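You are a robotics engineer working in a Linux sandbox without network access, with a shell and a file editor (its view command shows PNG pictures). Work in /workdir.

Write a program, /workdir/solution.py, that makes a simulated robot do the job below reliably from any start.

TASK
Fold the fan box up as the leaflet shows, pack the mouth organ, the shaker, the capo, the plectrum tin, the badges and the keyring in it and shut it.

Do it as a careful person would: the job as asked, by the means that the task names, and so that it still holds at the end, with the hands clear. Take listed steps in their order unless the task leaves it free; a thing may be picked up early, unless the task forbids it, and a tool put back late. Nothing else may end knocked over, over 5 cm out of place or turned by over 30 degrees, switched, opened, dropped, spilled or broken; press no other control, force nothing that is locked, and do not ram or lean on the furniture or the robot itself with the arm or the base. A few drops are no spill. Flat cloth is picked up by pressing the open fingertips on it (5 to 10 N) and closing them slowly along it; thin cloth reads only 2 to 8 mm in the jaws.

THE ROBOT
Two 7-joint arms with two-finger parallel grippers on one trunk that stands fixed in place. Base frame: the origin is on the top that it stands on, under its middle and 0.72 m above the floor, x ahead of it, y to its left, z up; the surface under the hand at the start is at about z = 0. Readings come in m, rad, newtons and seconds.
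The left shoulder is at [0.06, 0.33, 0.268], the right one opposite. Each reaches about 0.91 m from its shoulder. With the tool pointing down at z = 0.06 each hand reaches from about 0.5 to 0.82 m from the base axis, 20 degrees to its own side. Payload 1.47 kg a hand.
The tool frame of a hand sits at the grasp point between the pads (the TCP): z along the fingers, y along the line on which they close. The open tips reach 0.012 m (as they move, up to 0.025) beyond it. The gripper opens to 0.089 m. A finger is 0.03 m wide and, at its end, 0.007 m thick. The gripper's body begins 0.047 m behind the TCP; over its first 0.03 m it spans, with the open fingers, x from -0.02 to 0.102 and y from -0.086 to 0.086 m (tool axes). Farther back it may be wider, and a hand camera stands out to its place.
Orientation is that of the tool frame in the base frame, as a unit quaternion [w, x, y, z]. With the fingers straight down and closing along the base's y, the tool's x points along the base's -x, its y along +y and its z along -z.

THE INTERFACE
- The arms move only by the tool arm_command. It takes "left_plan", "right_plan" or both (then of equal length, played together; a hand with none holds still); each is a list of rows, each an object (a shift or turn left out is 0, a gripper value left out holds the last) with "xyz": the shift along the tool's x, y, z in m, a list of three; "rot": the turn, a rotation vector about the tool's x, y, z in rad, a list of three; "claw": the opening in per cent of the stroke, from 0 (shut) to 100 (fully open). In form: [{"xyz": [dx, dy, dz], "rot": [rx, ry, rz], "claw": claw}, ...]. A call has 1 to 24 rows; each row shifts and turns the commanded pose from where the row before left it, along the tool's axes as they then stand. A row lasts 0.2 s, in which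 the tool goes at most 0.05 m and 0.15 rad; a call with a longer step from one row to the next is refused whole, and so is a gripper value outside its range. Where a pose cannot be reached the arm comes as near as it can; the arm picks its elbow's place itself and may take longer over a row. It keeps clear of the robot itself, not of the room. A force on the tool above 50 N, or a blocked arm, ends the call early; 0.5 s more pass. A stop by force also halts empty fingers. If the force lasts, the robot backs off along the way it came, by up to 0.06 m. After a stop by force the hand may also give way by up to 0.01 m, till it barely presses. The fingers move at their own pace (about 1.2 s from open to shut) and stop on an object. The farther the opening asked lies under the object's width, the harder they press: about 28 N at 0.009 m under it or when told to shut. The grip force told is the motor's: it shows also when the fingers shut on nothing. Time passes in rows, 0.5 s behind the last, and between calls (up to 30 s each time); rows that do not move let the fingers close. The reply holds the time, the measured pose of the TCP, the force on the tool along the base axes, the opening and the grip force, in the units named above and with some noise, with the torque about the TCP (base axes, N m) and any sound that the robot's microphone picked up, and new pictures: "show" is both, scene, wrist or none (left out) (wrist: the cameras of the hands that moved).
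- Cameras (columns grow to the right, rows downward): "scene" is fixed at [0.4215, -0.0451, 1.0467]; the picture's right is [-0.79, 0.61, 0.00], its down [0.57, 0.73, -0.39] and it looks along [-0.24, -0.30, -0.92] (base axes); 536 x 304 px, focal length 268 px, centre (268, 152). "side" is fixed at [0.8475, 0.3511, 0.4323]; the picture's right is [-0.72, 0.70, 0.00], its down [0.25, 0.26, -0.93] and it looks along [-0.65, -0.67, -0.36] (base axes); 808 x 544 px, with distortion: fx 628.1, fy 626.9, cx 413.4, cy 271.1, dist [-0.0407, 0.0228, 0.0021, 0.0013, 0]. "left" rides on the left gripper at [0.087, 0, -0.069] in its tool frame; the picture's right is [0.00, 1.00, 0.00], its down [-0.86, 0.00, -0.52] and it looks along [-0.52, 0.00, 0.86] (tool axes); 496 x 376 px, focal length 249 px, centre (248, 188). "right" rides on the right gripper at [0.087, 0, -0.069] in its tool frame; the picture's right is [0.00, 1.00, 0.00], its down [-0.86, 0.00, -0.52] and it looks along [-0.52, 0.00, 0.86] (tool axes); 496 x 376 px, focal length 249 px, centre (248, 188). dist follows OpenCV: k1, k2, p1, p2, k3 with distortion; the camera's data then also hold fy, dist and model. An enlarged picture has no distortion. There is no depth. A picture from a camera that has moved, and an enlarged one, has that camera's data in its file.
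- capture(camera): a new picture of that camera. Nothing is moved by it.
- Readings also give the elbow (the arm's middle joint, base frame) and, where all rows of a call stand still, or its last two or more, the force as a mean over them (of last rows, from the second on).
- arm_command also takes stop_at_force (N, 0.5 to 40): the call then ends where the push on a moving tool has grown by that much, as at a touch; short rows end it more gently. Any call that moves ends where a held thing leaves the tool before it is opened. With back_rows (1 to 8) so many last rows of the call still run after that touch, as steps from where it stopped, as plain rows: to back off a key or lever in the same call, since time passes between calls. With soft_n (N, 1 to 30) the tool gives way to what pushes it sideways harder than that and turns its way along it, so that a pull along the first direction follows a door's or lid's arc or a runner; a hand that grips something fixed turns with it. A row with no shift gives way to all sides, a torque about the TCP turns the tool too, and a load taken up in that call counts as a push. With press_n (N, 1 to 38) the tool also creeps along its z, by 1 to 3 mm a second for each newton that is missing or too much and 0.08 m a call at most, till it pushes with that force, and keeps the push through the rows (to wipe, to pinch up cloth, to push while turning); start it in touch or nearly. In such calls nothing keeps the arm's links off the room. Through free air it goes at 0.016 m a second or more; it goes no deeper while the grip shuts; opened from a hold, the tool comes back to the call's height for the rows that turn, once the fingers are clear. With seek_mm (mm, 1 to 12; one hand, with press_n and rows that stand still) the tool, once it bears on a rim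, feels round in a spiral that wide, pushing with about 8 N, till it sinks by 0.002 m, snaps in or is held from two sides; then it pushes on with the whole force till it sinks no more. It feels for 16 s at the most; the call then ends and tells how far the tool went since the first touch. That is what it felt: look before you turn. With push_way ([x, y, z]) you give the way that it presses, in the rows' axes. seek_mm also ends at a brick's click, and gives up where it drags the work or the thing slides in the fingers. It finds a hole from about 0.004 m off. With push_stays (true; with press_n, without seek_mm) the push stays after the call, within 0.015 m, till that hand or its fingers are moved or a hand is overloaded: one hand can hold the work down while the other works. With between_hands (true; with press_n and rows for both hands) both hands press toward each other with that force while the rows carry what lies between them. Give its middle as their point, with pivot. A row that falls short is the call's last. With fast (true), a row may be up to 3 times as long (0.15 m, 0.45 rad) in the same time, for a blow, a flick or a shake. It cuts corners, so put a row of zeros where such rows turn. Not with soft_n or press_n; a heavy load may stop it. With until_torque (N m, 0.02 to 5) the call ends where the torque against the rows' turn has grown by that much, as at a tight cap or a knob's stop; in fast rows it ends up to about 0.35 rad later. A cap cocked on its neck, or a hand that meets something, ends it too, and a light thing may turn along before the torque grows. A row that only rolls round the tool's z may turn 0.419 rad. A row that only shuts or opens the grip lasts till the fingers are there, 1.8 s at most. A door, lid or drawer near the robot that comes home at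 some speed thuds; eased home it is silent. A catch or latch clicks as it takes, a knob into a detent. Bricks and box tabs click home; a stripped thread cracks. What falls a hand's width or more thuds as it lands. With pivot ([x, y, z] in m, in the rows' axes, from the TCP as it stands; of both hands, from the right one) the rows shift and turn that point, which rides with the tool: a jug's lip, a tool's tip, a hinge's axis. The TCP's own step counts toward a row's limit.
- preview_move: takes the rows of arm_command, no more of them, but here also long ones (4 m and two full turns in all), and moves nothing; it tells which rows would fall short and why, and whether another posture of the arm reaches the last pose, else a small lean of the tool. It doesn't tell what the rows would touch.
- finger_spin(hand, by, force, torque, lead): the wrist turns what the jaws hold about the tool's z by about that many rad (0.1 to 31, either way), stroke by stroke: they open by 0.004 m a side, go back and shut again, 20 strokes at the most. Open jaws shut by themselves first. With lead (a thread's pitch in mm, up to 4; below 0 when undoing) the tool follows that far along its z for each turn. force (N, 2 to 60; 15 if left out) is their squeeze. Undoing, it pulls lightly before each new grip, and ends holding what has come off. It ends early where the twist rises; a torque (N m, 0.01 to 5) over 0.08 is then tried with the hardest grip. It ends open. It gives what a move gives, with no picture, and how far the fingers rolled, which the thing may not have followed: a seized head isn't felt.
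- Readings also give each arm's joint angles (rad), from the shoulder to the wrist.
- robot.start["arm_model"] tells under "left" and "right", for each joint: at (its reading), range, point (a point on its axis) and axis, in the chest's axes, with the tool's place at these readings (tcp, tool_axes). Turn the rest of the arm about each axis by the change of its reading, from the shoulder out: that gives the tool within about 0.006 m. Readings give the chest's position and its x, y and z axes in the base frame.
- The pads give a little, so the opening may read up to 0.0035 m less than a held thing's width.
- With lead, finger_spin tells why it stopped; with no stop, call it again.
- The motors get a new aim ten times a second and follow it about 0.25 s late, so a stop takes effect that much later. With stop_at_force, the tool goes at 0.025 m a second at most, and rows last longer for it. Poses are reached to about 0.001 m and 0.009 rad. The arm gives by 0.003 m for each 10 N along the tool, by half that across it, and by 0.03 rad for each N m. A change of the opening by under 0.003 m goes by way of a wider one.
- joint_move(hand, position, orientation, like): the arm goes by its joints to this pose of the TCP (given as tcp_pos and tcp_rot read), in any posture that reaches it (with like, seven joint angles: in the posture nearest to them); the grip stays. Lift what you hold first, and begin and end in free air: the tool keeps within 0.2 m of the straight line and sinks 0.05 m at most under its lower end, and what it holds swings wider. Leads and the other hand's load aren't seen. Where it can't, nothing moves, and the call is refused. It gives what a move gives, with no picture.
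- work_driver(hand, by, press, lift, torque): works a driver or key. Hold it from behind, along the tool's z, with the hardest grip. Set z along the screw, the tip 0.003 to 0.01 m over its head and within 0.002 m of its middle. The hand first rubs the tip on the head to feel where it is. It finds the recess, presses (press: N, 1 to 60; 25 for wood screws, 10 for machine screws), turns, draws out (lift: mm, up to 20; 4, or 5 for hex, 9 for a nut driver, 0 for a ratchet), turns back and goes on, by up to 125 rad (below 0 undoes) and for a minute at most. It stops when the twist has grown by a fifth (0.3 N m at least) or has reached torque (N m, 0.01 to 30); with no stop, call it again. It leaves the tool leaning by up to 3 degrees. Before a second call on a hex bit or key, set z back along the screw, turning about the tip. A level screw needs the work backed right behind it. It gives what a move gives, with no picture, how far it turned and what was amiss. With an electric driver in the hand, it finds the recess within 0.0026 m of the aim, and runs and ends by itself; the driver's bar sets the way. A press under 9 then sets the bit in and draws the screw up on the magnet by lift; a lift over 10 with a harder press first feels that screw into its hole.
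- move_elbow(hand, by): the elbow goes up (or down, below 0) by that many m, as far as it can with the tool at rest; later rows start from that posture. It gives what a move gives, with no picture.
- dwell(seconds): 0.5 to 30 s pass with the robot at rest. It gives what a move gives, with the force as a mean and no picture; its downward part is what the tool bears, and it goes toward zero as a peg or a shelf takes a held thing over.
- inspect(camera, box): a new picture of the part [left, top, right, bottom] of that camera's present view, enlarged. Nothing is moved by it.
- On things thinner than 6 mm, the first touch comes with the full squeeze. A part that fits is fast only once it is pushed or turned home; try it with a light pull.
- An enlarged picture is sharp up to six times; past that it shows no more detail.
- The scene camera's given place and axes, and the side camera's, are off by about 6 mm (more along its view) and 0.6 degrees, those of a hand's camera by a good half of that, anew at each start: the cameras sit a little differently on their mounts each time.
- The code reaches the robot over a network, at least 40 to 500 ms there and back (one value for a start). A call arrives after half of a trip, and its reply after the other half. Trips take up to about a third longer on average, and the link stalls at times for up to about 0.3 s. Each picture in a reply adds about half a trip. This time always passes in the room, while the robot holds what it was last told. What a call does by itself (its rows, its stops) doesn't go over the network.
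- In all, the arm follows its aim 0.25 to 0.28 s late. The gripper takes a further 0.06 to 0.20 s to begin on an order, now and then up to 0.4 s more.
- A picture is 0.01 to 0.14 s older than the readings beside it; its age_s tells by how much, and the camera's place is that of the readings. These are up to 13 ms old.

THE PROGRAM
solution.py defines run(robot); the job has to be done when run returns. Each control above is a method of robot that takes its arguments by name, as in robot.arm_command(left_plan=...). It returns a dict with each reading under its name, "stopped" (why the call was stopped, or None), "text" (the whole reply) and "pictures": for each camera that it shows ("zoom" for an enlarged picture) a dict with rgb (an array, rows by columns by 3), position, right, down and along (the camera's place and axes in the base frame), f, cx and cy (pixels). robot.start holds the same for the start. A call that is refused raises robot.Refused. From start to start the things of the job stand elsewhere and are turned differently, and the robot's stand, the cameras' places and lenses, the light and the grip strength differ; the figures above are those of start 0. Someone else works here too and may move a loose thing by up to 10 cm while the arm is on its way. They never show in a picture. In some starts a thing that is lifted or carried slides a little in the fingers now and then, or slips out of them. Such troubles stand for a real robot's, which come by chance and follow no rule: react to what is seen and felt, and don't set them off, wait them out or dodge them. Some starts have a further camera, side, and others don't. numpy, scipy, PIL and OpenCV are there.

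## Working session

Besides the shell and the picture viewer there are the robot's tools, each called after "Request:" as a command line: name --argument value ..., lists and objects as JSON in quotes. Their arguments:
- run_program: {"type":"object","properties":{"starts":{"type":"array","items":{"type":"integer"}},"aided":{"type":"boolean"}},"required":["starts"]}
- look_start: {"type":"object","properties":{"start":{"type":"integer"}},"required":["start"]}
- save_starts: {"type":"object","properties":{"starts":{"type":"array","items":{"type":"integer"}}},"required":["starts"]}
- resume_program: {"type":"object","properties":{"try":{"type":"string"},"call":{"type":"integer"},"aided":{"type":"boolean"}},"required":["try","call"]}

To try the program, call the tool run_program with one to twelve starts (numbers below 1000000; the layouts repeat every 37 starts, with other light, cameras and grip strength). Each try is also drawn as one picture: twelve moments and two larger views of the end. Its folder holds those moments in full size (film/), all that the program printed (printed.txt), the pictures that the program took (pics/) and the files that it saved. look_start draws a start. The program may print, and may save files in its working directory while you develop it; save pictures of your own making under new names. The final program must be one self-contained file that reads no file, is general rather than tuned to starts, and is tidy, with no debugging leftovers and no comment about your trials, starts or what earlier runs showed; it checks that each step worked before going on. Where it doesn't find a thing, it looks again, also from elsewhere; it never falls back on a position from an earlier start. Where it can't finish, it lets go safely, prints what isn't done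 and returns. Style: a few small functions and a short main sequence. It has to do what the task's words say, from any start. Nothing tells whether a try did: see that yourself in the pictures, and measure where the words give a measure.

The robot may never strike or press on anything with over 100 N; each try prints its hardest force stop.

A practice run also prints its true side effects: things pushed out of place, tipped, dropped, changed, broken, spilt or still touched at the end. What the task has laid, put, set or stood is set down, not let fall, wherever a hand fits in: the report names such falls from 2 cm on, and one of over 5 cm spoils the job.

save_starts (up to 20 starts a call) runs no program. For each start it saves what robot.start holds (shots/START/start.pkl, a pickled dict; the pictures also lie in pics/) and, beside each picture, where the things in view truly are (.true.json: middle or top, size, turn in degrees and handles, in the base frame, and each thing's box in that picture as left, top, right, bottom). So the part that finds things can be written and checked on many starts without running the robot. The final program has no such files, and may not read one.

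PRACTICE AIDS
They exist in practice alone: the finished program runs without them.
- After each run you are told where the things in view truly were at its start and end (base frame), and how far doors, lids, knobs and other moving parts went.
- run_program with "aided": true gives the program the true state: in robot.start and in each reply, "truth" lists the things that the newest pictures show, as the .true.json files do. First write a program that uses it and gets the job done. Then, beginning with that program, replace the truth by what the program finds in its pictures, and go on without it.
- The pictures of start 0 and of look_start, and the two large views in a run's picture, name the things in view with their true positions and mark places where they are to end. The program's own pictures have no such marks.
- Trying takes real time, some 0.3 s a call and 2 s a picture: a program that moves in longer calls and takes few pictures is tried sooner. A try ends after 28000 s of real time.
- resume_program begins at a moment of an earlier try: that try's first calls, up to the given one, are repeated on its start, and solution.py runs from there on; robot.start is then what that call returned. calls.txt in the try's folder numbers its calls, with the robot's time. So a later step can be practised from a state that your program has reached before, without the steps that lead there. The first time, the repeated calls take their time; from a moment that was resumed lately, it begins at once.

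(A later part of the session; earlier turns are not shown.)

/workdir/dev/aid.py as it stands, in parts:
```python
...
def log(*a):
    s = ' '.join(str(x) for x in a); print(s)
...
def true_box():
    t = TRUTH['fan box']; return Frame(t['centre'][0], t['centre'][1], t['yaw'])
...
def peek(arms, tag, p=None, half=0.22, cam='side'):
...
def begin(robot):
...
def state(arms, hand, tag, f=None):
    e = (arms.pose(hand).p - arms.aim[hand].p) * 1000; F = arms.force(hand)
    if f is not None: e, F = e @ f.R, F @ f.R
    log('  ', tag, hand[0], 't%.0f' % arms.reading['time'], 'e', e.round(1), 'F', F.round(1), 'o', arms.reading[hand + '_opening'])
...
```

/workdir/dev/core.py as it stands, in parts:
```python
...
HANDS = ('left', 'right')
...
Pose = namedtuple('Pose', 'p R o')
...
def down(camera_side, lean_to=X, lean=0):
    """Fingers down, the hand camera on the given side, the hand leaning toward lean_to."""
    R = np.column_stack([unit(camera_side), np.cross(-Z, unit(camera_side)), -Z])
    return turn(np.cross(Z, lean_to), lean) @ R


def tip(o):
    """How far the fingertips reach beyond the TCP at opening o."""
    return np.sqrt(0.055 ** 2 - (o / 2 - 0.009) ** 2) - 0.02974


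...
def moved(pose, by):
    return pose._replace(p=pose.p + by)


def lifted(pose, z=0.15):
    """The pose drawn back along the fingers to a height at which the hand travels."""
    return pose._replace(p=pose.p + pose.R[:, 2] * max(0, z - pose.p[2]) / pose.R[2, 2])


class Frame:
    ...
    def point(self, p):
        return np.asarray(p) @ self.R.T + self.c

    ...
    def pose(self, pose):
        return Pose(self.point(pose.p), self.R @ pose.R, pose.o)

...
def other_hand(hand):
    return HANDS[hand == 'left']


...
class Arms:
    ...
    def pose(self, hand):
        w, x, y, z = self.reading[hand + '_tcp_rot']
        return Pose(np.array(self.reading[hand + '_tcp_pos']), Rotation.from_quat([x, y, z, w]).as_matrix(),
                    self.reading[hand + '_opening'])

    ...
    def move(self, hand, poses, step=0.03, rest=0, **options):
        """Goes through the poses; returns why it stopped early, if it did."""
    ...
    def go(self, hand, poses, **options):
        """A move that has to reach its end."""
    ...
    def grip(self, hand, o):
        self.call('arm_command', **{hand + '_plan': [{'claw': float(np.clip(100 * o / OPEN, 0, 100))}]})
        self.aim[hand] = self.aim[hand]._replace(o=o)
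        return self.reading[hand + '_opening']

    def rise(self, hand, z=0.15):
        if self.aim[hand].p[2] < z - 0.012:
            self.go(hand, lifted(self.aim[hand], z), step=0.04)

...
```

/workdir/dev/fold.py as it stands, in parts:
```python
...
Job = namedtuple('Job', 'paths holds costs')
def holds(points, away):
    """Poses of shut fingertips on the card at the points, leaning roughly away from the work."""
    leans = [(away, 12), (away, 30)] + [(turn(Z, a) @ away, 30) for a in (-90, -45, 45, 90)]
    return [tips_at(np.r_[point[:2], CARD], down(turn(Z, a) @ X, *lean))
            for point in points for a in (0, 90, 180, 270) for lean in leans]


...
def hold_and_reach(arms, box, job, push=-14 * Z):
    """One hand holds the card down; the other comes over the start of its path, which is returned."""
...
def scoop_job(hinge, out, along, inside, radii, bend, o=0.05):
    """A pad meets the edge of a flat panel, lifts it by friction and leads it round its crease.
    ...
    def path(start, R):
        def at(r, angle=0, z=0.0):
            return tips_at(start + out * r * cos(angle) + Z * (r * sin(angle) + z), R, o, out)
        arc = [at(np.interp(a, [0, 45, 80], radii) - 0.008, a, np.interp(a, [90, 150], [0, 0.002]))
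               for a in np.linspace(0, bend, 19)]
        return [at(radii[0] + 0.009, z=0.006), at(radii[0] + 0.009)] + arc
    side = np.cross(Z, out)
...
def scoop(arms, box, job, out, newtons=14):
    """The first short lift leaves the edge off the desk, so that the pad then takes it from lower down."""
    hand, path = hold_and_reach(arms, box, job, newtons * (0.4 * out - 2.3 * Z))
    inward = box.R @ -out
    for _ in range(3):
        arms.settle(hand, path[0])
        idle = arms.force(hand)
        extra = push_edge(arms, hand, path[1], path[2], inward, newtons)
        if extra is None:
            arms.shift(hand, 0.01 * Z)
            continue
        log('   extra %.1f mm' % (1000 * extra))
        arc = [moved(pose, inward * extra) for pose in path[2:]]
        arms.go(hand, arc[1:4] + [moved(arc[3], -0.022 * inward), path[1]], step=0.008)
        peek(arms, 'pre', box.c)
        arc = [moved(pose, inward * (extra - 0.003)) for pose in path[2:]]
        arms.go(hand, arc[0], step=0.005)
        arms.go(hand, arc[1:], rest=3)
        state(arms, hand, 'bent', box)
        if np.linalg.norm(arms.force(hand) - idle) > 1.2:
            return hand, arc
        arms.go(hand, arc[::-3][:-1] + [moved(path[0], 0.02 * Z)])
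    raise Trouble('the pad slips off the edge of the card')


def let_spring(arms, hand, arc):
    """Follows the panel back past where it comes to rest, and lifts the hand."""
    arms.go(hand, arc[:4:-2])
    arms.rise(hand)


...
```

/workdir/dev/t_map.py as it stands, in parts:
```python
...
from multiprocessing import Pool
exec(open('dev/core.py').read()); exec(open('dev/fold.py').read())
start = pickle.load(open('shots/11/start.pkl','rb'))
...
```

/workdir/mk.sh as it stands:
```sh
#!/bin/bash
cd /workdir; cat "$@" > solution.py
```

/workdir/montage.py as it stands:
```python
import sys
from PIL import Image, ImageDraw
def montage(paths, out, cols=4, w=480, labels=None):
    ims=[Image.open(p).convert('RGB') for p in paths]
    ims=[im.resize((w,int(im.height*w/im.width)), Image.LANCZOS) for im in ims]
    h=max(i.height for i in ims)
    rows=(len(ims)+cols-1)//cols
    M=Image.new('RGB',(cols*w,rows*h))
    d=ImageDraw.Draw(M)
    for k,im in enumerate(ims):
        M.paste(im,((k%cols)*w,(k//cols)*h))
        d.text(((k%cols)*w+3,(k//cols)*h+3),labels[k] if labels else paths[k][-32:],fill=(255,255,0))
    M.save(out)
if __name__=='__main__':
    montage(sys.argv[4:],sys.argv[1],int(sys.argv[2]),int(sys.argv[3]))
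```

Request:
run_program --starts '[17]' --aided true

```text
start 17: the program ran to its end; ended at 232 s after 110 calls; force stops 0; side effects: fan box is still touched; picture: runs/026_start17/film.png
truly, at the start (base frame, m): fan box middle [0.275, 0.207, 0.002], turned 6.0 degrees; mouth organ middle [0.392, -0.1, 0.019], turned 180.0 degrees; fan box inside top [0.274, 0.208, 0.003], turned 6.0 degrees; shaker middle [0.386, -0.26, 0.018], turned -179.0 degrees; capo middle [0.389, -0.18, 0.017], turned 176.0 degrees; plectrum tin middle [0.282, -0.096, 0.016], turned 175.0 degrees; badges middle [0.276, -0.256, 0.017], turned 178.0 degrees; keyring middle [0.279, -0.176, 0.018], turned -178.0 degrees; fan box right front ear middle [0.408, 0.102, 0.002], turned to -0.0 degrees (shut 90.0, open 0.0); fan box inner wall middle [0.292, 0.033, 0.002], turned to 0.0 degrees (shut 90.0, open 0.0); fan box wall top middle [0.289, 0.061, 0.002], turned to -0.0 degrees (shut 90.0, open 0.0); fan box right side middle [0.396, 0.219, 0.002], turned to 0.0 degrees (shut 90.0, open 0.0); fan box front wall middle [0.286, 0.09, 0.002], turned to -0.0 degrees (shut 90.0, open 0.0); gift board middle [0.344, -0.179, 0.004], turned 178.0 degrees; fan box right back ear middle [0.384, 0.335, 0.002], turned to 0.0 degrees (shut 90.0, open 0.0); fan box left front ear middle [0.165, 0.078, 0.002], turned to -0.0 degrees (shut 90.0, open 0.0)
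truly, at the end (base frame, m): fan box middle [0.344, 0.163, 0.002], turned 12.0 degrees; mouth organ middle [0.392, -0.1, 0.019], turned 180.0 degrees; fan box inside top [0.344, 0.164, 0.003], turned 12.0 degrees; shaker middle [0.386, -0.26, 0.018], turned -179.0 degrees; capo middle [0.389, -0.18, 0.017], turned 176.0 degrees; plectrum tin middle [0.282, -0.096, 0.016], turned 175.0 degrees; badges middle [0.276, -0.256, 0.017], turned 178.0 degrees; keyring middle [0.279, -0.176, 0.018], turned -178.0 degrees; fan box back wall middle [0.32, 0.277, 0.002], turned to 0.1 degrees (shut 90.0, open 0.0); fan box right back ear middle [0.403, 0.27, 0.036], turned to 81.0 degrees (shut 90.0, open 0.0); fan box left back ear middle [0.24, 0.236, 0.038], turned to 78.8 degrees (shut 90.0, open 0.0); fan box right side middle [0.448, 0.185, 0.025], turned to 68.1 degrees (shut 90.0, open 0.0); fan box inner wall middle [0.38, -0.001, 0.027], turned to 1.3 degrees (shut 90.0, open 0.0); fan box left side middle [0.237, 0.14, 0.023], turned to 57.9 degrees (shut 90.0, open 0.0); fan box wall top middle [0.375, 0.021, 0.009], turned to 29.8 degrees (shut 90.0, open 0.0); fan box front wall middle [0.369, 0.048, 0.004], turned to 6.4 degrees (shut 90.0, open 0.0)
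truly, parts that move: fan box right front ear turns from 90 (shut) to 0 (open) degrees: -0 at the start, -6.3 to 158.1 on the way, 80.8 at the end; fan box inner wall turns from 90 (shut) to 0 (open) degrees: 0 at the start, 0 to 13.3 on the way, 1.3 at the end; fan box wall top turns from 90 (shut) to 0 (open) degrees: -0 at the start, -0 to 60.2 on the way, 29.8 at the end; fan box right side turns from 90 (shut) to 0 (open) degrees: 0 at the start, 0 to 137.9 on the way, 68.1 at the end; fan box front wall turns from 90 (shut) to 0 (open) degrees: -0 at the start, -0.1 to 19.4 on the way, 6.4 at the end; fan box right back ear turns from 90 (shut) to 0 (open) degrees: 0 at the start, -6.3 to 157.6 on the way, 81 at the end; fan box left front ear turns from 90 (shut) to 0 (open) degrees: -0 at the start, -7.4 to 164.6 on the way, 84.8 at the end; fan box right lid wing turns from 90 (shut) to 0 (open) degrees: 0 at the start, 0 to 0.1 on the way, 0.1 at the end
pre [0.344, 0.161, 0.002] 11.0 0 {'left side': 2.8, 'right side': 72.2, 'right back ear': -0.7, 'right front ear': -0.7}
   bent r t98 e [-2.8  0.8  2.2] F [-5.4 -1.5  6.1] o 0.0515
   side [0.344, 0.161, 0.002] 11.0 0 {'right side': 72.2, 'left side': 73.8, 'right back ear': -0.7, 'right front ear': -0.6, 'left back ear': -0.6}
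  plan right 15 27 room 0.076
    press [ 0.4 -0.8 -5.2]
    press [-2.4 -1.   2.7]
   holder moved [ 0.   0.8 -2.8] [-2.14 -1.23 16.36]
   ear r t123 e [-1.   0.4  0.8] F [-1.6  0.4  0.3] o 0.0001
   ear [0.342, 0.162, 0.002] 11.0 0 {'right back ear': -0.6, 'right front ear': 81.0, 'left back ear': -0.6, 'right side': 65.8}
  plan right 15 90 room 0.060
    press [-3.4 -1.6  0.2]
   holder moved [-0.7  0.2 -1.3] [-2.96 -1.65 13.79]
   ear r t143 e [-0.5  0.2  1. ] F [ 0.8  0.7 -0.5] o 0.0001
   ear [0.346, 0.163, 0.002] 13.0 0 {'right back ear': -0.6, 'left front ear': 84.9, 'right side': 65.8, 'left back ear': -0.6}
  plan left 0 42 room 0.060
    press [-1.6 -2.6 -3.6]
    press [-1.3 -2.2 -0.2]
   holder moved [ 0.3 -0.2 -1.2] [-0.89 -2.02 13.72]
   ear l t165 e [-1.  -0.5 -0. ] F [-0.6 -0.7 -0.2] o 0.0001
   ear [0.345, 0.163, 0.002] 13.0 0 {'right front ear': 80.9, 'left front ear': 84.9, 'right back ear': 81.1, 'right side': 68.1}
  plan right 14 53 room 0.007
    press [-1.1  1.5 -4.4]
    press [-1.9  0.2  0.8]
   holder moved [-0.4 -1.4 -1.4] [-2.13 -0.05 14.63]
  via park False
   ear r t193 e [-0.3  0.7  1.3] F [0.1 0.1 0.1] o 0.0001
   ear [0.345, 0.162, 0.002] 12.0 0 {'right side': 68.1, 'right front ear': 80.9, 'left back ear': 78.8, 'right back ear': 81.0, 'left front ear': 84.8}
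  plan right 0 3 room 0.069
    press [-1.1 -0.8 -4.4]
   holder moved [ 0.2  0.6 -1.9] [-1.76  2.35 13.81]
   desk r t216 e [-0.2  0.2  1.9] F [-1.4 -1.1  5.9] o 0.0506
   push r t219 e [ 2.4 -6.4  1.6] F [  0.9 -11.6   8.2] o 0.0534
   extra 0.0 mm
   pre [0.344, 0.163, 0.002] 12.0 0 {'inner wall': 0.6, 'wall top': 0.5, 'right back ear': 81.0, 'left back ear': 78.8, 'right side': 68.1, 'right front ear': 80.8}
   bent r t228 e [-0.2 -2.1 -0.4] F [ 0.1 -2.9  0.5] o 0.0505
   front [0.344, 0.163, 0.002] 12.0 0 {'inner wall': 13.2, 'right back ear': 81.0, 'wall top': 60.2, 'front wall': 19.4, 'left back ear': 78.8, 'right front ear': 80.8, 'left front ear': 84.8}
   front [0.344, 0.163, 0.002] 12.0 0 {'right back ear': 81.0, 'left back ear': 78.8, 'right side': 68.1, 'inner wall': 1.3, 'left side': 57.9, 'wall top': 29.8, 'front wall': 6.4}
```

```bash
cd /workdir; head -32 runs/026_start17/printed.txt; ls runs/026_start17/*.png; tail -14 runs/026_start17/calls.txt; python3 montage.py pics/m.png 3 600 runs/026_start17/0[12]*_ear.png runs/026_start17/*front.png
```

```text
  plan left 1 40 room 0.024
    press [  1.9  -1.8 -11.4]
    press [ 1.1 -5.5 -2.3]
   holder moved [-0.4 -1.1 -2. ] [-4.32 -6.02 29.63]
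   desk l t24 e [2.3 0.2 2.1] F [-0.2 -1.3  3.9] o 0.05
   push l t26 e [6.2 1.5 4.5] F [3.6 0.1 6.1] o 0.0512
   push l t28 e [9.4 1.8 4.1] F [11.8  1.6  1.6] o 0.0529
   push l t30 e [10.3  2.1  4.1] F [14.4  1.2  0.2] o 0.0536
   extra 6.6 mm
   pre [0.274, 0.207, 0.002] 6.0 0 {'right side': 6.3}
   bent l t39 e [4.9 1.3 4.8] F [3.  1.7 7.7] o 0.051
   side [0.274, 0.207, 0.002] 6.0 0 {'right side': 72.2, 'right front ear': -0.7, 'right back ear': -0.7}
  slide right 0 room 0.077
   pinched r t54 e [-1.7  0.1  0.6] F [-0.3  0.2  0.8] o 0.0026
   slid r t57 e [-0.8 -0.1  0.5] F [-1.8 -0.   3.9] o 0.0026
   slid [0.343, 0.161, 0.002] 11.0 0 {'right side': 72.3, 'right front ear': -0.7, 'right back ear': -0.7}
  plan right 9 73 room 0.024
    press [-7.5  2.2 -2.6]
    press [-2.1 -2.3 -4.3]
   holder moved [-0.8  0.4 -0.7] [ 3.48 -1.23 27.55]
   desk r t84 e [-0.3  0.2  2.1] F [ 0.1 -2.   4.4] o 0.0502
   push r t86 e [-5.3  0.6  1.4] F [-8.9 -4.1  6.2] o 0.0529
   push r t88 e [-7.7  0.3  1.2] F [-11.9  -4.2   6.6] o 0.0534
   extra 2.9 mm
   pre [0.344, 0.161, 0.002] 11.0 0 {'left side': 2.8, 'right side': 72.2, 'right back ear': -0.7, 'right front ear': -0.7}
   bent r t98 e [-2.8  0.8  2.2] F [-5.4 -1.5  6.1] o 0.0515
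   side [0.344, 0.161, 0.002] 11.0 0 {'right side': 72.2, 'left side': 73.8, 'right back ear': -0.7, 'right front ear': -0.6, 'left back ear': -0.6}
  plan right 15 27 room 0.076
    press [ 0.4 -0.8 -5.2]
    press [-2.4 -1.   2.7]
   holder moved [ 0.   0.8 -2.8] [-2.14 -1.23 16.36]
   ear r t123 e [-1.   0.4  0.8] F [-1.6  0.4  0.3] o 0.0001
runs/026_start17/0032_pre.png
runs/026_start17/0042_side.png
runs/026_start17/0060_slid.png
runs/026_start17/0090_pre.png
runs/026_start17/0101_side.png
runs/026_start17/0126_ear.png
runs/026_start17/0146_ear.png
runs/026_start17/0167_ear.png
runs/026_start17/0196_ear.png
runs/026_start17/0221_pre.png
runs/026_start17/0228_front.png
runs/026_start17/0232_front.png
runs/026_start17/film.png
97 206.6 s arm_command
98 210.6 s joint_move
99 212.2 s arm_command
100 214.3 s arm_command
101 216.3 s arm_command
102 218.9 s arm_command
103 221.5 s arm_command
104 221.7 s inspect
105 223.4 s arm_command
106 228.3 s arm_command
107 228.4 s inspect
108 230.8 s arm_command
109 232.1 s arm_command
110 232.2 s inspect
```

View /workdir/pics/m.png

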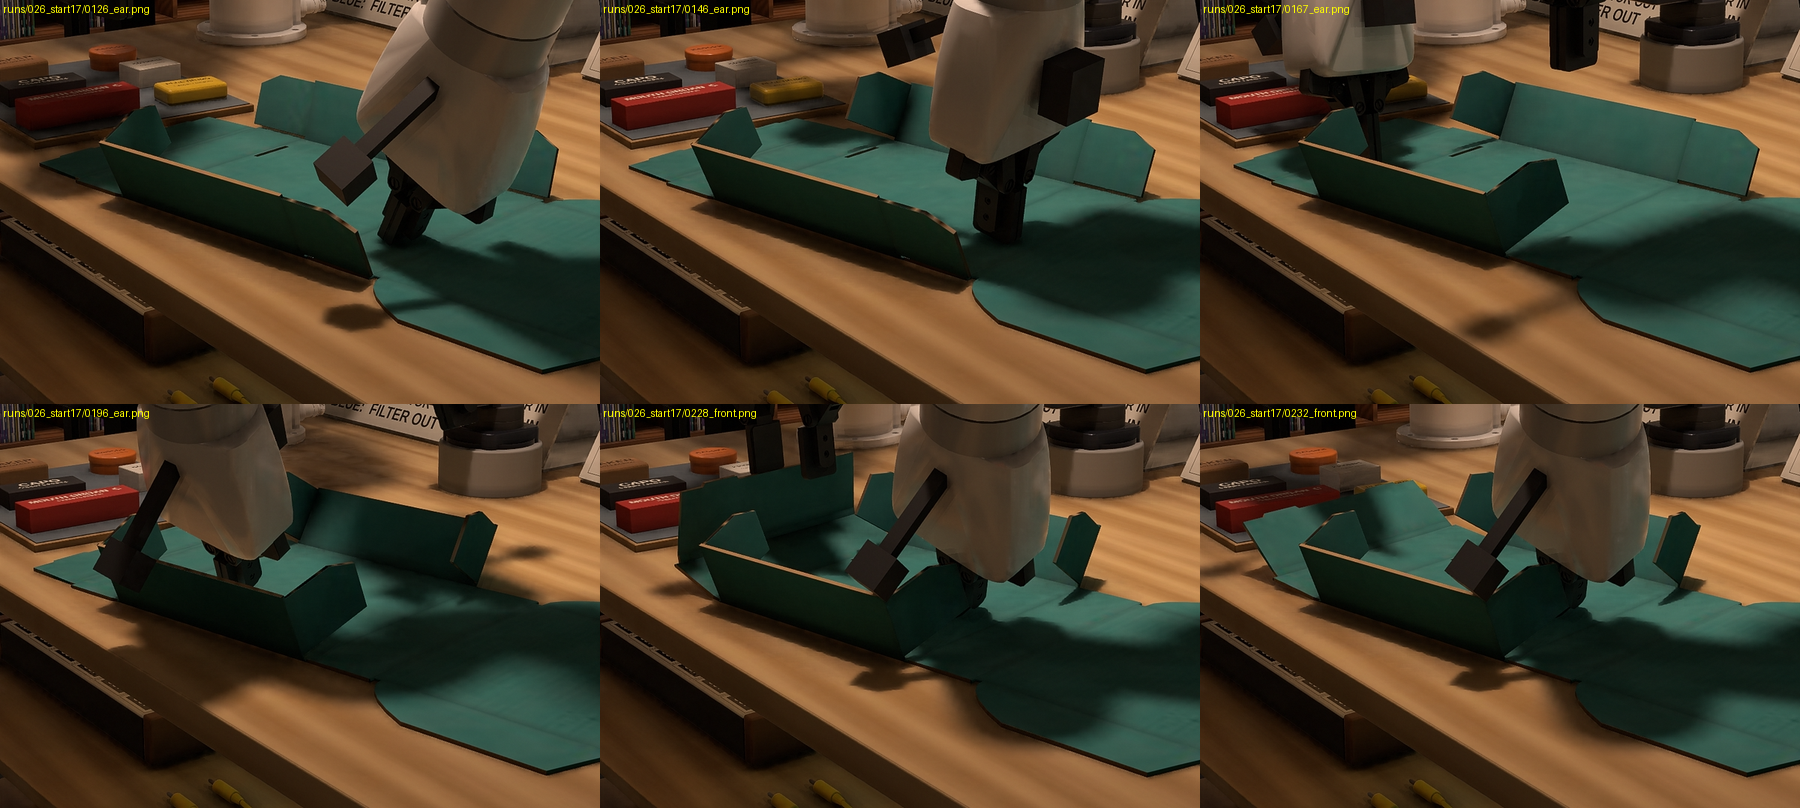

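```bash
cd /workdir
python3 - <<'E'
s=open('dev/fold.py').read()
s=s.replace("arms.go(hand, arc[1:4] + [moved(arc[3], -0.022 * inward), path[1]], step=0.008)","arms.go(hand, arc[1:5] + [moved(arc[4], -0.025 * inward), path[1]], step=0.008)")
s=s.replace("for a in np.linspace(0, bend, 19)]\n        return","for a in np.r_[np.arange(0, bend - 4, 8), bend]]\n        return")
s=s.replace("        peek(arms, 'pre', box.c)\n","")
s+='''

def front_job():
    return scoop_job((0, -0.0915), -Y, (0,), (0.15, 0.2), (0.1055, 0.1055, 0.102), 90)


def roll_job(o=0.045):
    """One finger leads the inner wall over the top and down, while the other comes to back the front wall."""
    way = [(-0.205, 0.05, 20), (-0.154, 0.064, 20), (-0.136, 0.078, 20), (-0.114, 0.087, 20), (-0.092, 0.089, 20),
           (-0.07, 0.085, 20), (-0.056, 0.071, 20), (-0.05, 0.055, 20), (-0.05, 0.04, 10), (-0.05, 0.022, 0)]

    def at(y, z, R):
        return Pose(np.array([0, y, z]) - R @ [0, np.sign(R[1, 1]) * o / 2, tip(o)], R, o)
    paths = [[at(y, z, down(camera * X, -Y, lean)) for y, z, lean in way] for camera in (1, -1)]
    return Job(paths, holds([(0, 0.06), (0, 0.115)], Y), 0)
'''
open('dev/fold.py','w').write(s)
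E
cat > dev/e13.py <<'E'
def resync(arms):
    for h in HANDS:
        arms.aim[h] = arms.aim[h]._replace(o=None)
        if arms.aim[h].p[2] < 0.1:
            arms.move(h, lifted(arms.aim[h])); arms.aim[h] = arms.pose(h)._replace(o=None)
    peek(arms, 'a', cam='scene'); return true_box()
E
cat > dev/e14.py <<'E'
def run(robot):
    arms = begin(robot); box = resync(arms)
    hand, arc = scoop(arms, box, front_job(), -Y, 8)
    F = box.point([0, -0.09, 0.04])
    peek(arms, 'front', F, 0.16)
    let_spring(arms, hand, arc)
    peek(arms, 'front', F, 0.16); box = true_box()
    hand, path = hold_and_reach(arms, box, roll_job())
    arms.go(hand, path[0])
    for a, b in ((1, 5), (5, 7), (7, 8), (8, 9), (9, 10)):
        arms.go(hand, path[a:b], step=0.01, rest=2); state(arms, hand, 'roll', box); peek(arms, 'roll', F, 0.16)
    arms.rise(other_hand(hand))
    arms.grip(hand, 0); state(arms, hand, 'pinch', box); log(arms.reading['text'][-400:]); peek(arms, 'pinch', F, 0.16)
    arms.grip(hand, 0.03); arms.rise(hand); peek(arms, 'free', F, 0.16)
E
./mk.sh dev/core.py dev/aid.py dev/fold.py dev/e13.py dev/e14.py; grep -n inspect runs/026_start17/calls.txt | tail -4
```

```text
93:93 196.6 s inspect
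104:104 221.7 s inspect
107:107 228.4 s inspect
110:110 232.2 s inspect
```

```bash
cd /workdir && wc -l dev/*.py && cat dev/core.py
```

```text
   45 dev/aid.py
  352 dev/core.py
   22 dev/e1.py
   32 dev/e10.py
   49 dev/e11.py
   17 dev/e12.py
    6 dev/e13.py
   14 dev/e14.py
   26 dev/e2.py
   29 dev/e3.py
   27 dev/e4.py
   25 dev/e5.py
   20 dev/e6.py
   23 dev/e7.py
   12 dev/e8.py
   12 dev/e9.py
  176 dev/fold.py
  215 dev/lib0.py
   13 dev/t_guard.py
   30 dev/t_map.py
   10 dev/t_out.py
   13 dev/t_out2.py
   23 dev/t_reach.py
   18 dev/t_rect.py
 1209 total
import numpy as np
import cv2
from scipy.spatial.transform import Rotation
from scipy.optimize import least_squares
from collections import namedtuple

HANDS = ('left', 'right')
X, Y, Z = np.eye(3)
OPEN = 0.0888
Pose = namedtuple('Pose', 'p R o')


class Trouble(Exception):
    """A step that could not be done."""


# ---------------------------------------------------------------- geometry

def unit(v):
    return np.asarray(v, float) / np.linalg.norm(v)


def turn(axis, degrees):
    return Rotation.from_rotvec(unit(axis) * np.radians(degrees)).as_matrix()


def rotvec(R):
    return Rotation.from_matrix(R).as_rotvec()


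def sin(degrees):
    return np.sin(np.radians(degrees))


def cos(degrees):
    return np.cos(np.radians(degrees))


def down(camera_side, lean_to=X, lean=0):
    """Fingers down, the hand camera on the given side, the hand leaning toward lean_to."""
    R = np.column_stack([unit(camera_side), np.cross(-Z, unit(camera_side)), -Z])
    return turn(np.cross(Z, lean_to), lean) @ R


def tip(o):
    """How far the fingertips reach beyond the TCP at opening o."""
    return np.sqrt(0.055 ** 2 - (o / 2 - 0.009) ** 2) - 0.02974


def tips_at(point, R, o=0.0, pad=None):
    """The pose with the lowest fingertip corner at the point's height. The middle between the
    tips lies over the point or, with pad, the gripping edge of the finger on that side."""
    side = 0 if pad is None else np.sign(R[:, 1] @ pad)
    p = point - R @ [0, side * o / 2, tip(o)]
    p[2] = point[2] - (R[2, 2] * tip(o) - abs(R[2, 0]) * 0.014 - abs(R[2, 1]) * (o / 2 + 0.006))
    return Pose(p, R, o)


def moved(pose, by):
    return pose._replace(p=pose.p + by)


def lifted(pose, z=0.15):
    """The pose drawn back along the fingers to a height at which the hand travels."""
    return pose._replace(p=pose.p + pose.R[:, 2] * max(0, z - pose.p[2]) / pose.R[2, 2])


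class Frame:
    """A place and a turn on the desk."""

    def __init__(self, x, y, yaw):
        self.c, self.yaw, self.R = np.array([x, y, 0.0]), yaw, turn(Z, yaw)

    def point(self, p):
        return np.asarray(p) @ self.R.T + self.c

    def local(self, p):
        return (np.asarray(p) - self.c) @ self.R

    def pose(self, pose):
        return Pose(self.point(pose.p), self.R @ pose.R, pose.o)

    def __repr__(self):
        return '(%.4f, %.4f, %.1f deg)' % (self.c[0], self.c[1], self.yaw)


# ---------------------------------------------------------------- arm model

class ArmModel:
    """Kinematics of one arm and balls that enclose it, for many postures at once."""

    def __init__(self, start, hand):
        model, chest = start['arm_model'][hand], np.array(start['chest position'])
        self.q0, (self.low, self.high) = np.array(model['at']), np.array(model['range']).T
        self.points, self.axes = np.array(model['point']) + chest, np.array([unit(a) for a in model['axis']])
        self.tcp, self.R0 = np.array(model['tcp']) + chest, np.array(model['tool_axes']).T
        self.cross = np.array([np.cross(a, np.eye(3)).T for a in self.axes])
        self.foot = self.points[0] * [1, 1, 0]

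    def forward(self, q):
        R, t = np.tile(np.eye(3), (len(q), 1, 1)), np.zeros((len(q), 3))
        points, axes = [], []
        for point, axis, K, a in zip(self.points, self.axes, self.cross, (q - self.q0).T[:, :, None, None]):
            points.append(R @ point + t)
            axes.append(R @ axis)
            R = R @ (np.eye(3) + np.sin(a) * K + (1 - np.cos(a)) * (K @ K))
            t = points[-1] - R @ point
        return R @ self.tcp + t, R @ self.R0, np.stack(points, 1), np.stack(axes, 1)

    def natural(self, p, R):
        """Elbow-up postures near the given poses, from which to solve."""
        wrist = p - 0.2 * R[:, :, 2] - self.foot
        q = np.tile([0, 0.2, 0, 2.0, 0, 0.9, 0], (len(p), 1))
        q[:, 0] = np.sign(self.axes[0, 2]) * np.arctan2(wrist[:, 1], wrist[:, 0])
        _, now, _, axes = self.forward(q)
        d = now.transpose(0, 2, 1) @ R
        q[:, 6] = np.arctan2(d[:, 1, 0] - d[:, 0, 1], d[:, 0, 0] + d[:, 1, 1]) * np.sign(axes[0, 6] @ now[0, :, 2])
        return np.clip(q, self.low, self.high)

    def solve(self, p, R, q, rounds):
        """Postures for the poses, and how much room each has to its limits (below 0: not reached)."""
        for _ in range(rounds):
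            x, now, points, axes = self.forward(q)
            error = np.hstack([p - x, 0.3 * rotvec(R @ now.transpose(0, 2, 1))])
            size = np.linalg.norm(error, axis=1, keepdims=True)
            J = np.concatenate([np.cross(axes, x[:, None] - points), 0.3 * axes], 2)
            JJ = J.transpose(0, 2, 1) @ J
            step = J @ np.linalg.solve(JJ + 1e-4 * np.eye(6), (error * np.minimum(1, 0.15 / (size + 1e-9)))[..., None])
            q = np.clip(q + step[..., 0], self.low, self.high)
        to_limit = np.minimum(q - self.low, self.high - q).min(1)
        room = np.minimum(0.2 * (to_limit - 0.04), np.sqrt(np.linalg.eigvalsh(JJ)[:, 0].clip(0)) - 0.025)
        return q, np.where(size[:, 0] < 0.001, room, -0.02 - size[:, 0])

    def balls(self, q, o):
        """Centres and radii; the first HAND_BALLS belong to the hand."""
        x, R, points, _ = self.forward(q)
        local = np.tile(HAND[:, :3], (len(q), 1, 1))
        local[:, :4, 1] += np.outer(o, [0.5, -0.5, 0.37, -0.37])
        shoulder, elbow, wrist = points[:, 1], points[:, 3], points[:, 5]
        arm = [wrist + (elbow - wrist) * t for t in (0, 0.25, 0.5, 0.75, 1)]
        arm += [elbow + (shoulder - elbow) * t for t in (0.33, 0.67)]
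        centres = np.concatenate([x[:, None] + local @ R.transpose(0, 2, 1), np.stack(arm, 1)], 1)
        return centres, np.r_[HAND[:, 3], 0.07, 0.065, 0.06, 0.07, 0.085, 0.08, 0.08]

    def column(self, shoulder):
        return np.array([[*self.foot[:2], z, r] for z, r in ((0.02, 0.065), (0.08, 0.06), (0.14, 0.06), (0.2, 0.07), (0.27, shoulder))])


HAND = np.array([[0, 0.005, 0, 0.018], [0, -0.005, 0, 0.018], [0, 0.03, -0.05, 0.025], [0, -0.03, -0.05, 0.025],
                 [0, 0.022, -0.08, 0.035], [0, -0.022, -0.08, 0.035], [0.087, 0, -0.069, 0.026], [-0.045, 0, -0.1, 0.026],
                 [0, 0, -0.125, 0.048], [0, 0, -0.17, 0.047], [0, 0, -0.215, 0.048], [0, 0, -0.26, 0.052]])
MAST = np.array([[0, 0, 0.03, 0.06], [0, 0, 0.08, 0.055], [0.05, 0, 0.11, 0.035]]
                + [[0.03 - 0.2 * (z - 0.12), 0, z, 0.028] for z in np.arange(0.15, 0.8, 0.04)])


def gap(centres, radii, others, other_radii):
    """The least distance between two sets of balls, over their last axis."""
    d = np.linalg.norm(centres[..., :, None, :] - others[..., None, :, :], axis=-1)
    return (d - radii[:, None] - other_radii).min((-1, -2))


Plan = namedtuple('Plan', 'hand index q room')


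class Planner:
    """Chooses among ways of doing a move the one that leaves the arms most room."""
    ENOUGH = 0.035

    def __init__(self, start):
        self.arms = {hand: ArmModel(start, hand) for hand in HANDS}
        self.things = np.zeros((0, 4))

    def rate(self, hand, paths):
        """For equally long lists of poses: first postures, room, and the balls along each."""
        arm, other = self.arms[hand], self.arms[other_hand(hand)]
        fixed, own = np.vstack([MAST, other.column(0.12), self.things]), arm.column(0.095)
        q, first, room, swept = None, None, np.inf, []
        for poses in zip(*paths):
            p, R, o = (np.array(v) for v in zip(*poses))
            q, free = arm.solve(p, R, arm.natural(p, R), 14) if q is None else arm.solve(p, R, q, 6)
            first = q if first is None else first
            centres, radii = arm.balls(q, o)
            n = len(HAND) + 1
            room = np.minimum(np.minimum(room, free), np.minimum(gap(centres, radii, fixed[:, :3], fixed[:, 3]),
                                                                 gap(centres[:, :n], radii[:n], own[:, :3], own[:, 3])))
            swept.append(centres)
        return first, room, swept, radii

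    def alone(self, paths, costs=0.0, hands=HANDS):
        best = []
        for hand in hands:
            q, room, _, _ = self.rate(hand, paths)
            score = np.minimum(room, self.ENOUGH) + 0.02 * room - costs
            best.append((score.max(), Plan(hand, score.argmax(), q[score.argmax()], room[score.argmax()])))
        return max(best, key=lambda b: b[0])[1]

    def together(self, work, hold, costs=0.0):
        """The best working path for one hand with a holding path for the other; costs[work, hold]."""
        best, costs = [], costs + np.zeros((len(work), len(hold)))
        for hand in HANDS:
            qw, room_w, balls_w, radii_w = self.rate(hand, work)
            qh, room_h, balls_h, radii_h = self.rate(other_hand(hand), hold)
            balls_w, radii_w = np.concatenate(balls_w, 1), np.tile(radii_w, len(balls_w))
            room = np.minimum.outer(room_w, room_h)
            for i in np.flatnonzero(room_w > -0.02):
                j = (room_h > -0.02) & np.isfinite(costs[i])
                room[i, j] = np.minimum(room[i, j], gap(balls_h[-1][j], radii_h, balls_w[i], radii_w))
            score = np.minimum(room, self.ENOUGH) + 0.02 * room - costs
            i, j = np.unravel_index(score.argmax(), score.shape)
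            best.append((score[i, j], Plan(hand, i, qw[i], room[i, j]), Plan(other_hand(hand), j, qh[j], room[i, j])))
        return max(best, key=lambda b: b[0])[1:]


def other_hand(hand):
    return HANDS[hand == 'left']


# ---------------------------------------------------------------- moving

class Arms:
    """Moves the hands through poses in the base frame and keeps the newest readings."""

    def __init__(self, robot):
        self.robot, self.reading, self.planner = robot, robot.start, Planner(robot.start)
        self.aim = {hand: self.pose(hand) for hand in HANDS}
        self.parked = set()

    def call(self, control, **arguments):
        reply = getattr(self.robot, control)(**arguments)
        if 'left_tcp_pos' in reply:
            self.reading = reply
        return reply

    def pose(self, hand):
        w, x, y, z = self.reading[hand + '_tcp_rot']
        return Pose(np.array(self.reading[hand + '_tcp_pos']), Rotation.from_quat([x, y, z, w]).as_matrix(),
                    self.reading[hand + '_opening'])

    def force(self, hand):
        return np.array(self.reading.get(hand + '_mean force', self.reading[hand + '_wrist_force']))

    def rows(self, hand, poses, step, rest):
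        rows, ends, now = [], [], self.aim[hand]
        for pose in poses:
            w = rotvec(now.R.T @ pose.R)
            n = max(1, int(np.ceil(max(np.linalg.norm(pose.p - now.p) / step, np.linalg.norm(w) / 0.13) - 1e-6)))
            part, shift = Rotation.from_rotvec(w / n).as_matrix(), (pose.p - now.p) / n
            for _ in range(n):
                rows.append({'xyz': (now.R.T @ shift).tolist(), 'rot': (w / n).tolist()})
                if pose.o is not None and pose.o != now.o:
                    rows[-1]['claw'] = float(np.clip(100 * pose.o / OPEN, 0, 100))
                now = Pose(now.p + shift, now.R @ part, now.o if pose.o is None else pose.o)
                ends.append(now)
        return rows + [{'xyz': [0, 0, 0]}] * rest, ends + [now] * rest

    def move(self, hand, poses, step=0.03, rest=0, **options):
        """Goes through the poses; returns why it stopped early, if it did."""
        poses = [poses] if isinstance(poses, Pose) else list(poses)
        rows, ends = self.rows(hand, poses, step, rest)
        for k in range(0, len(rows), 24):
            reply = self.call('arm_command', **{hand + '_plan': rows[k:k + 24]}, **options)
            self.aim[hand] = ends[:k + 24][-1]
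            short = np.linalg.norm(self.pose(hand).p - self.aim[hand].p) > 0.022
            if reply['stopped'] or short:
                self.aim[hand] = self.pose(hand)._replace(o=None)
                log('  stop', hand, reply['stopped'] or [l for l in reply['text'].split('\n') if 'short' in l])
                return reply['stopped'] or 'fell short'
        self.parked.discard(hand)

    def go(self, hand, poses, **options):
        """A move that has to reach its end."""
        poses = [poses] if isinstance(poses, Pose) else list(poses)
        why = self.move(hand, poses, **options)
        if why and 'left the tool' in why and len(poses) == 1:
            why = self.move(hand, poses, **options)
        if why:
            raise Trouble('the %s hand was stopped (%s)' % (hand, why))

    def shift(self, hand, by, **options):
        self.go(hand, self.aim[hand]._replace(p=self.aim[hand].p + by), **options)

    def grip(self, hand, o):
        self.call('arm_command', **{hand + '_plan': [{'claw': float(np.clip(100 * o / OPEN, 0, 100))}]})
        self.aim[hand] = self.aim[hand]._replace(o=o)
        return self.reading[hand + '_opening']

    def rise(self, hand, z=0.15):
        if self.aim[hand].p[2] < z - 0.012:
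            self.go(hand, lifted(self.aim[hand], z), step=0.04)

    def swing(self, hand, pose, like):
        """By the joints, through free air."""
        x, y, z, w = Rotation.from_matrix(pose.R).as_quat().tolist()
        reply = self.call('joint_move', hand=hand, position=pose.p.tolist(), orientation=[w, x, y, z], like=like.tolist())
        self.parked.discard(hand)
        self.aim[hand] = pose._replace(o=self.aim[hand].o)
        if reply['stopped']:
            self.aim[hand] = self.pose(hand)._replace(o=None)
            raise Trouble('the %s hand was stopped (%s)' % (hand, reply['stopped']))

    def over(self, plan, pose):
        """Brings the hand above the pose, in the planned posture and with the pose's opening."""
        self.rise(plan.hand)
        if self.in_way(plan.hand, plan.q):
            self.park(plan.hand)
            log('  via park', self.in_way(plan.hand, plan.q))
        self.swing(plan.hand, lifted(pose), plan.q)
        if pose.o is not None and pose.o != self.aim[plan.hand].o:
            self.grip(plan.hand, pose.o)

    def park(self, hand):
        if hand not in self.parked:
            side = 1 if hand == 'left' else -1
            arm, p = self.planner.arms[hand], np.array([[0.36, side * 0.48, 0.32]])
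            R = down(turn(Z, side * 27) @ X)[None]
            like, _ = arm.solve(p, R, arm.natural(p, R), 14)
            like[0, 6] = self.joints(hand)[6]
            self.rise(hand)
            self.swing(hand, Pose(p[0], arm.forward(like)[1][0], None), like[0])
            self.parked.add(hand)

    def settle(self, hand, pose, **options):
        """Goes to a pose in free air and takes up the small error with which it is reached."""
        self.go(hand, pose, rest=3, **options)
        self.aim[hand] = self.pose(hand)._replace(o=self.aim[hand].o)

    def press(self, hand, pose, push):
        """Sets the fingertips down at the pose and leaves them pushing with the force push."""
        self.settle(hand, lifted(pose, pose.p[2] + 0.008))
        idle, give = self.force(hand), np.array([0.0004, 0.0004, 0.00045])
        self.go(hand, [pose, pose._replace(p=pose.p + give * push * 0.9 - self.to_shoulder(hand) * push[2] * 0.00013)], step=0.0025, rest=2)
        for _ in range(6):
            missing = push + self.force(hand) - idle
            log('    press', missing.round(1))
            if np.linalg.norm(missing) < 3 - 0.1 * push[2]:
                return
            self.shift(hand, np.clip(give * missing, -0.007, 0.007), step=0.0025, rest=2)
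        raise Trouble('the %s hand finds no hold on the card' % hand)

    def in_way(self, hand, q):
        """Whether the other arm stands where this one passes on its way to the posture q."""
        other = other_hand(hand)
        way = np.linspace(self.joints(hand), q, 12)
        centres, radii = self.planner.arms[hand].balls(way, np.full(len(way), self.pose(hand).o))
        others, other_radii = self.planner.arms[other].balls(self.joints(other)[None], [self.pose(other).o])
        return gap(centres, radii, others, other_radii).min() < 0.004

    def to_shoulder(self, hand):
        return unit((self.planner.arms[hand].foot - self.aim[hand].p) * [1, 1, 0])

    def joints(self, hand):
        return np.array(self.reading[hand + '_joint angles'])
```

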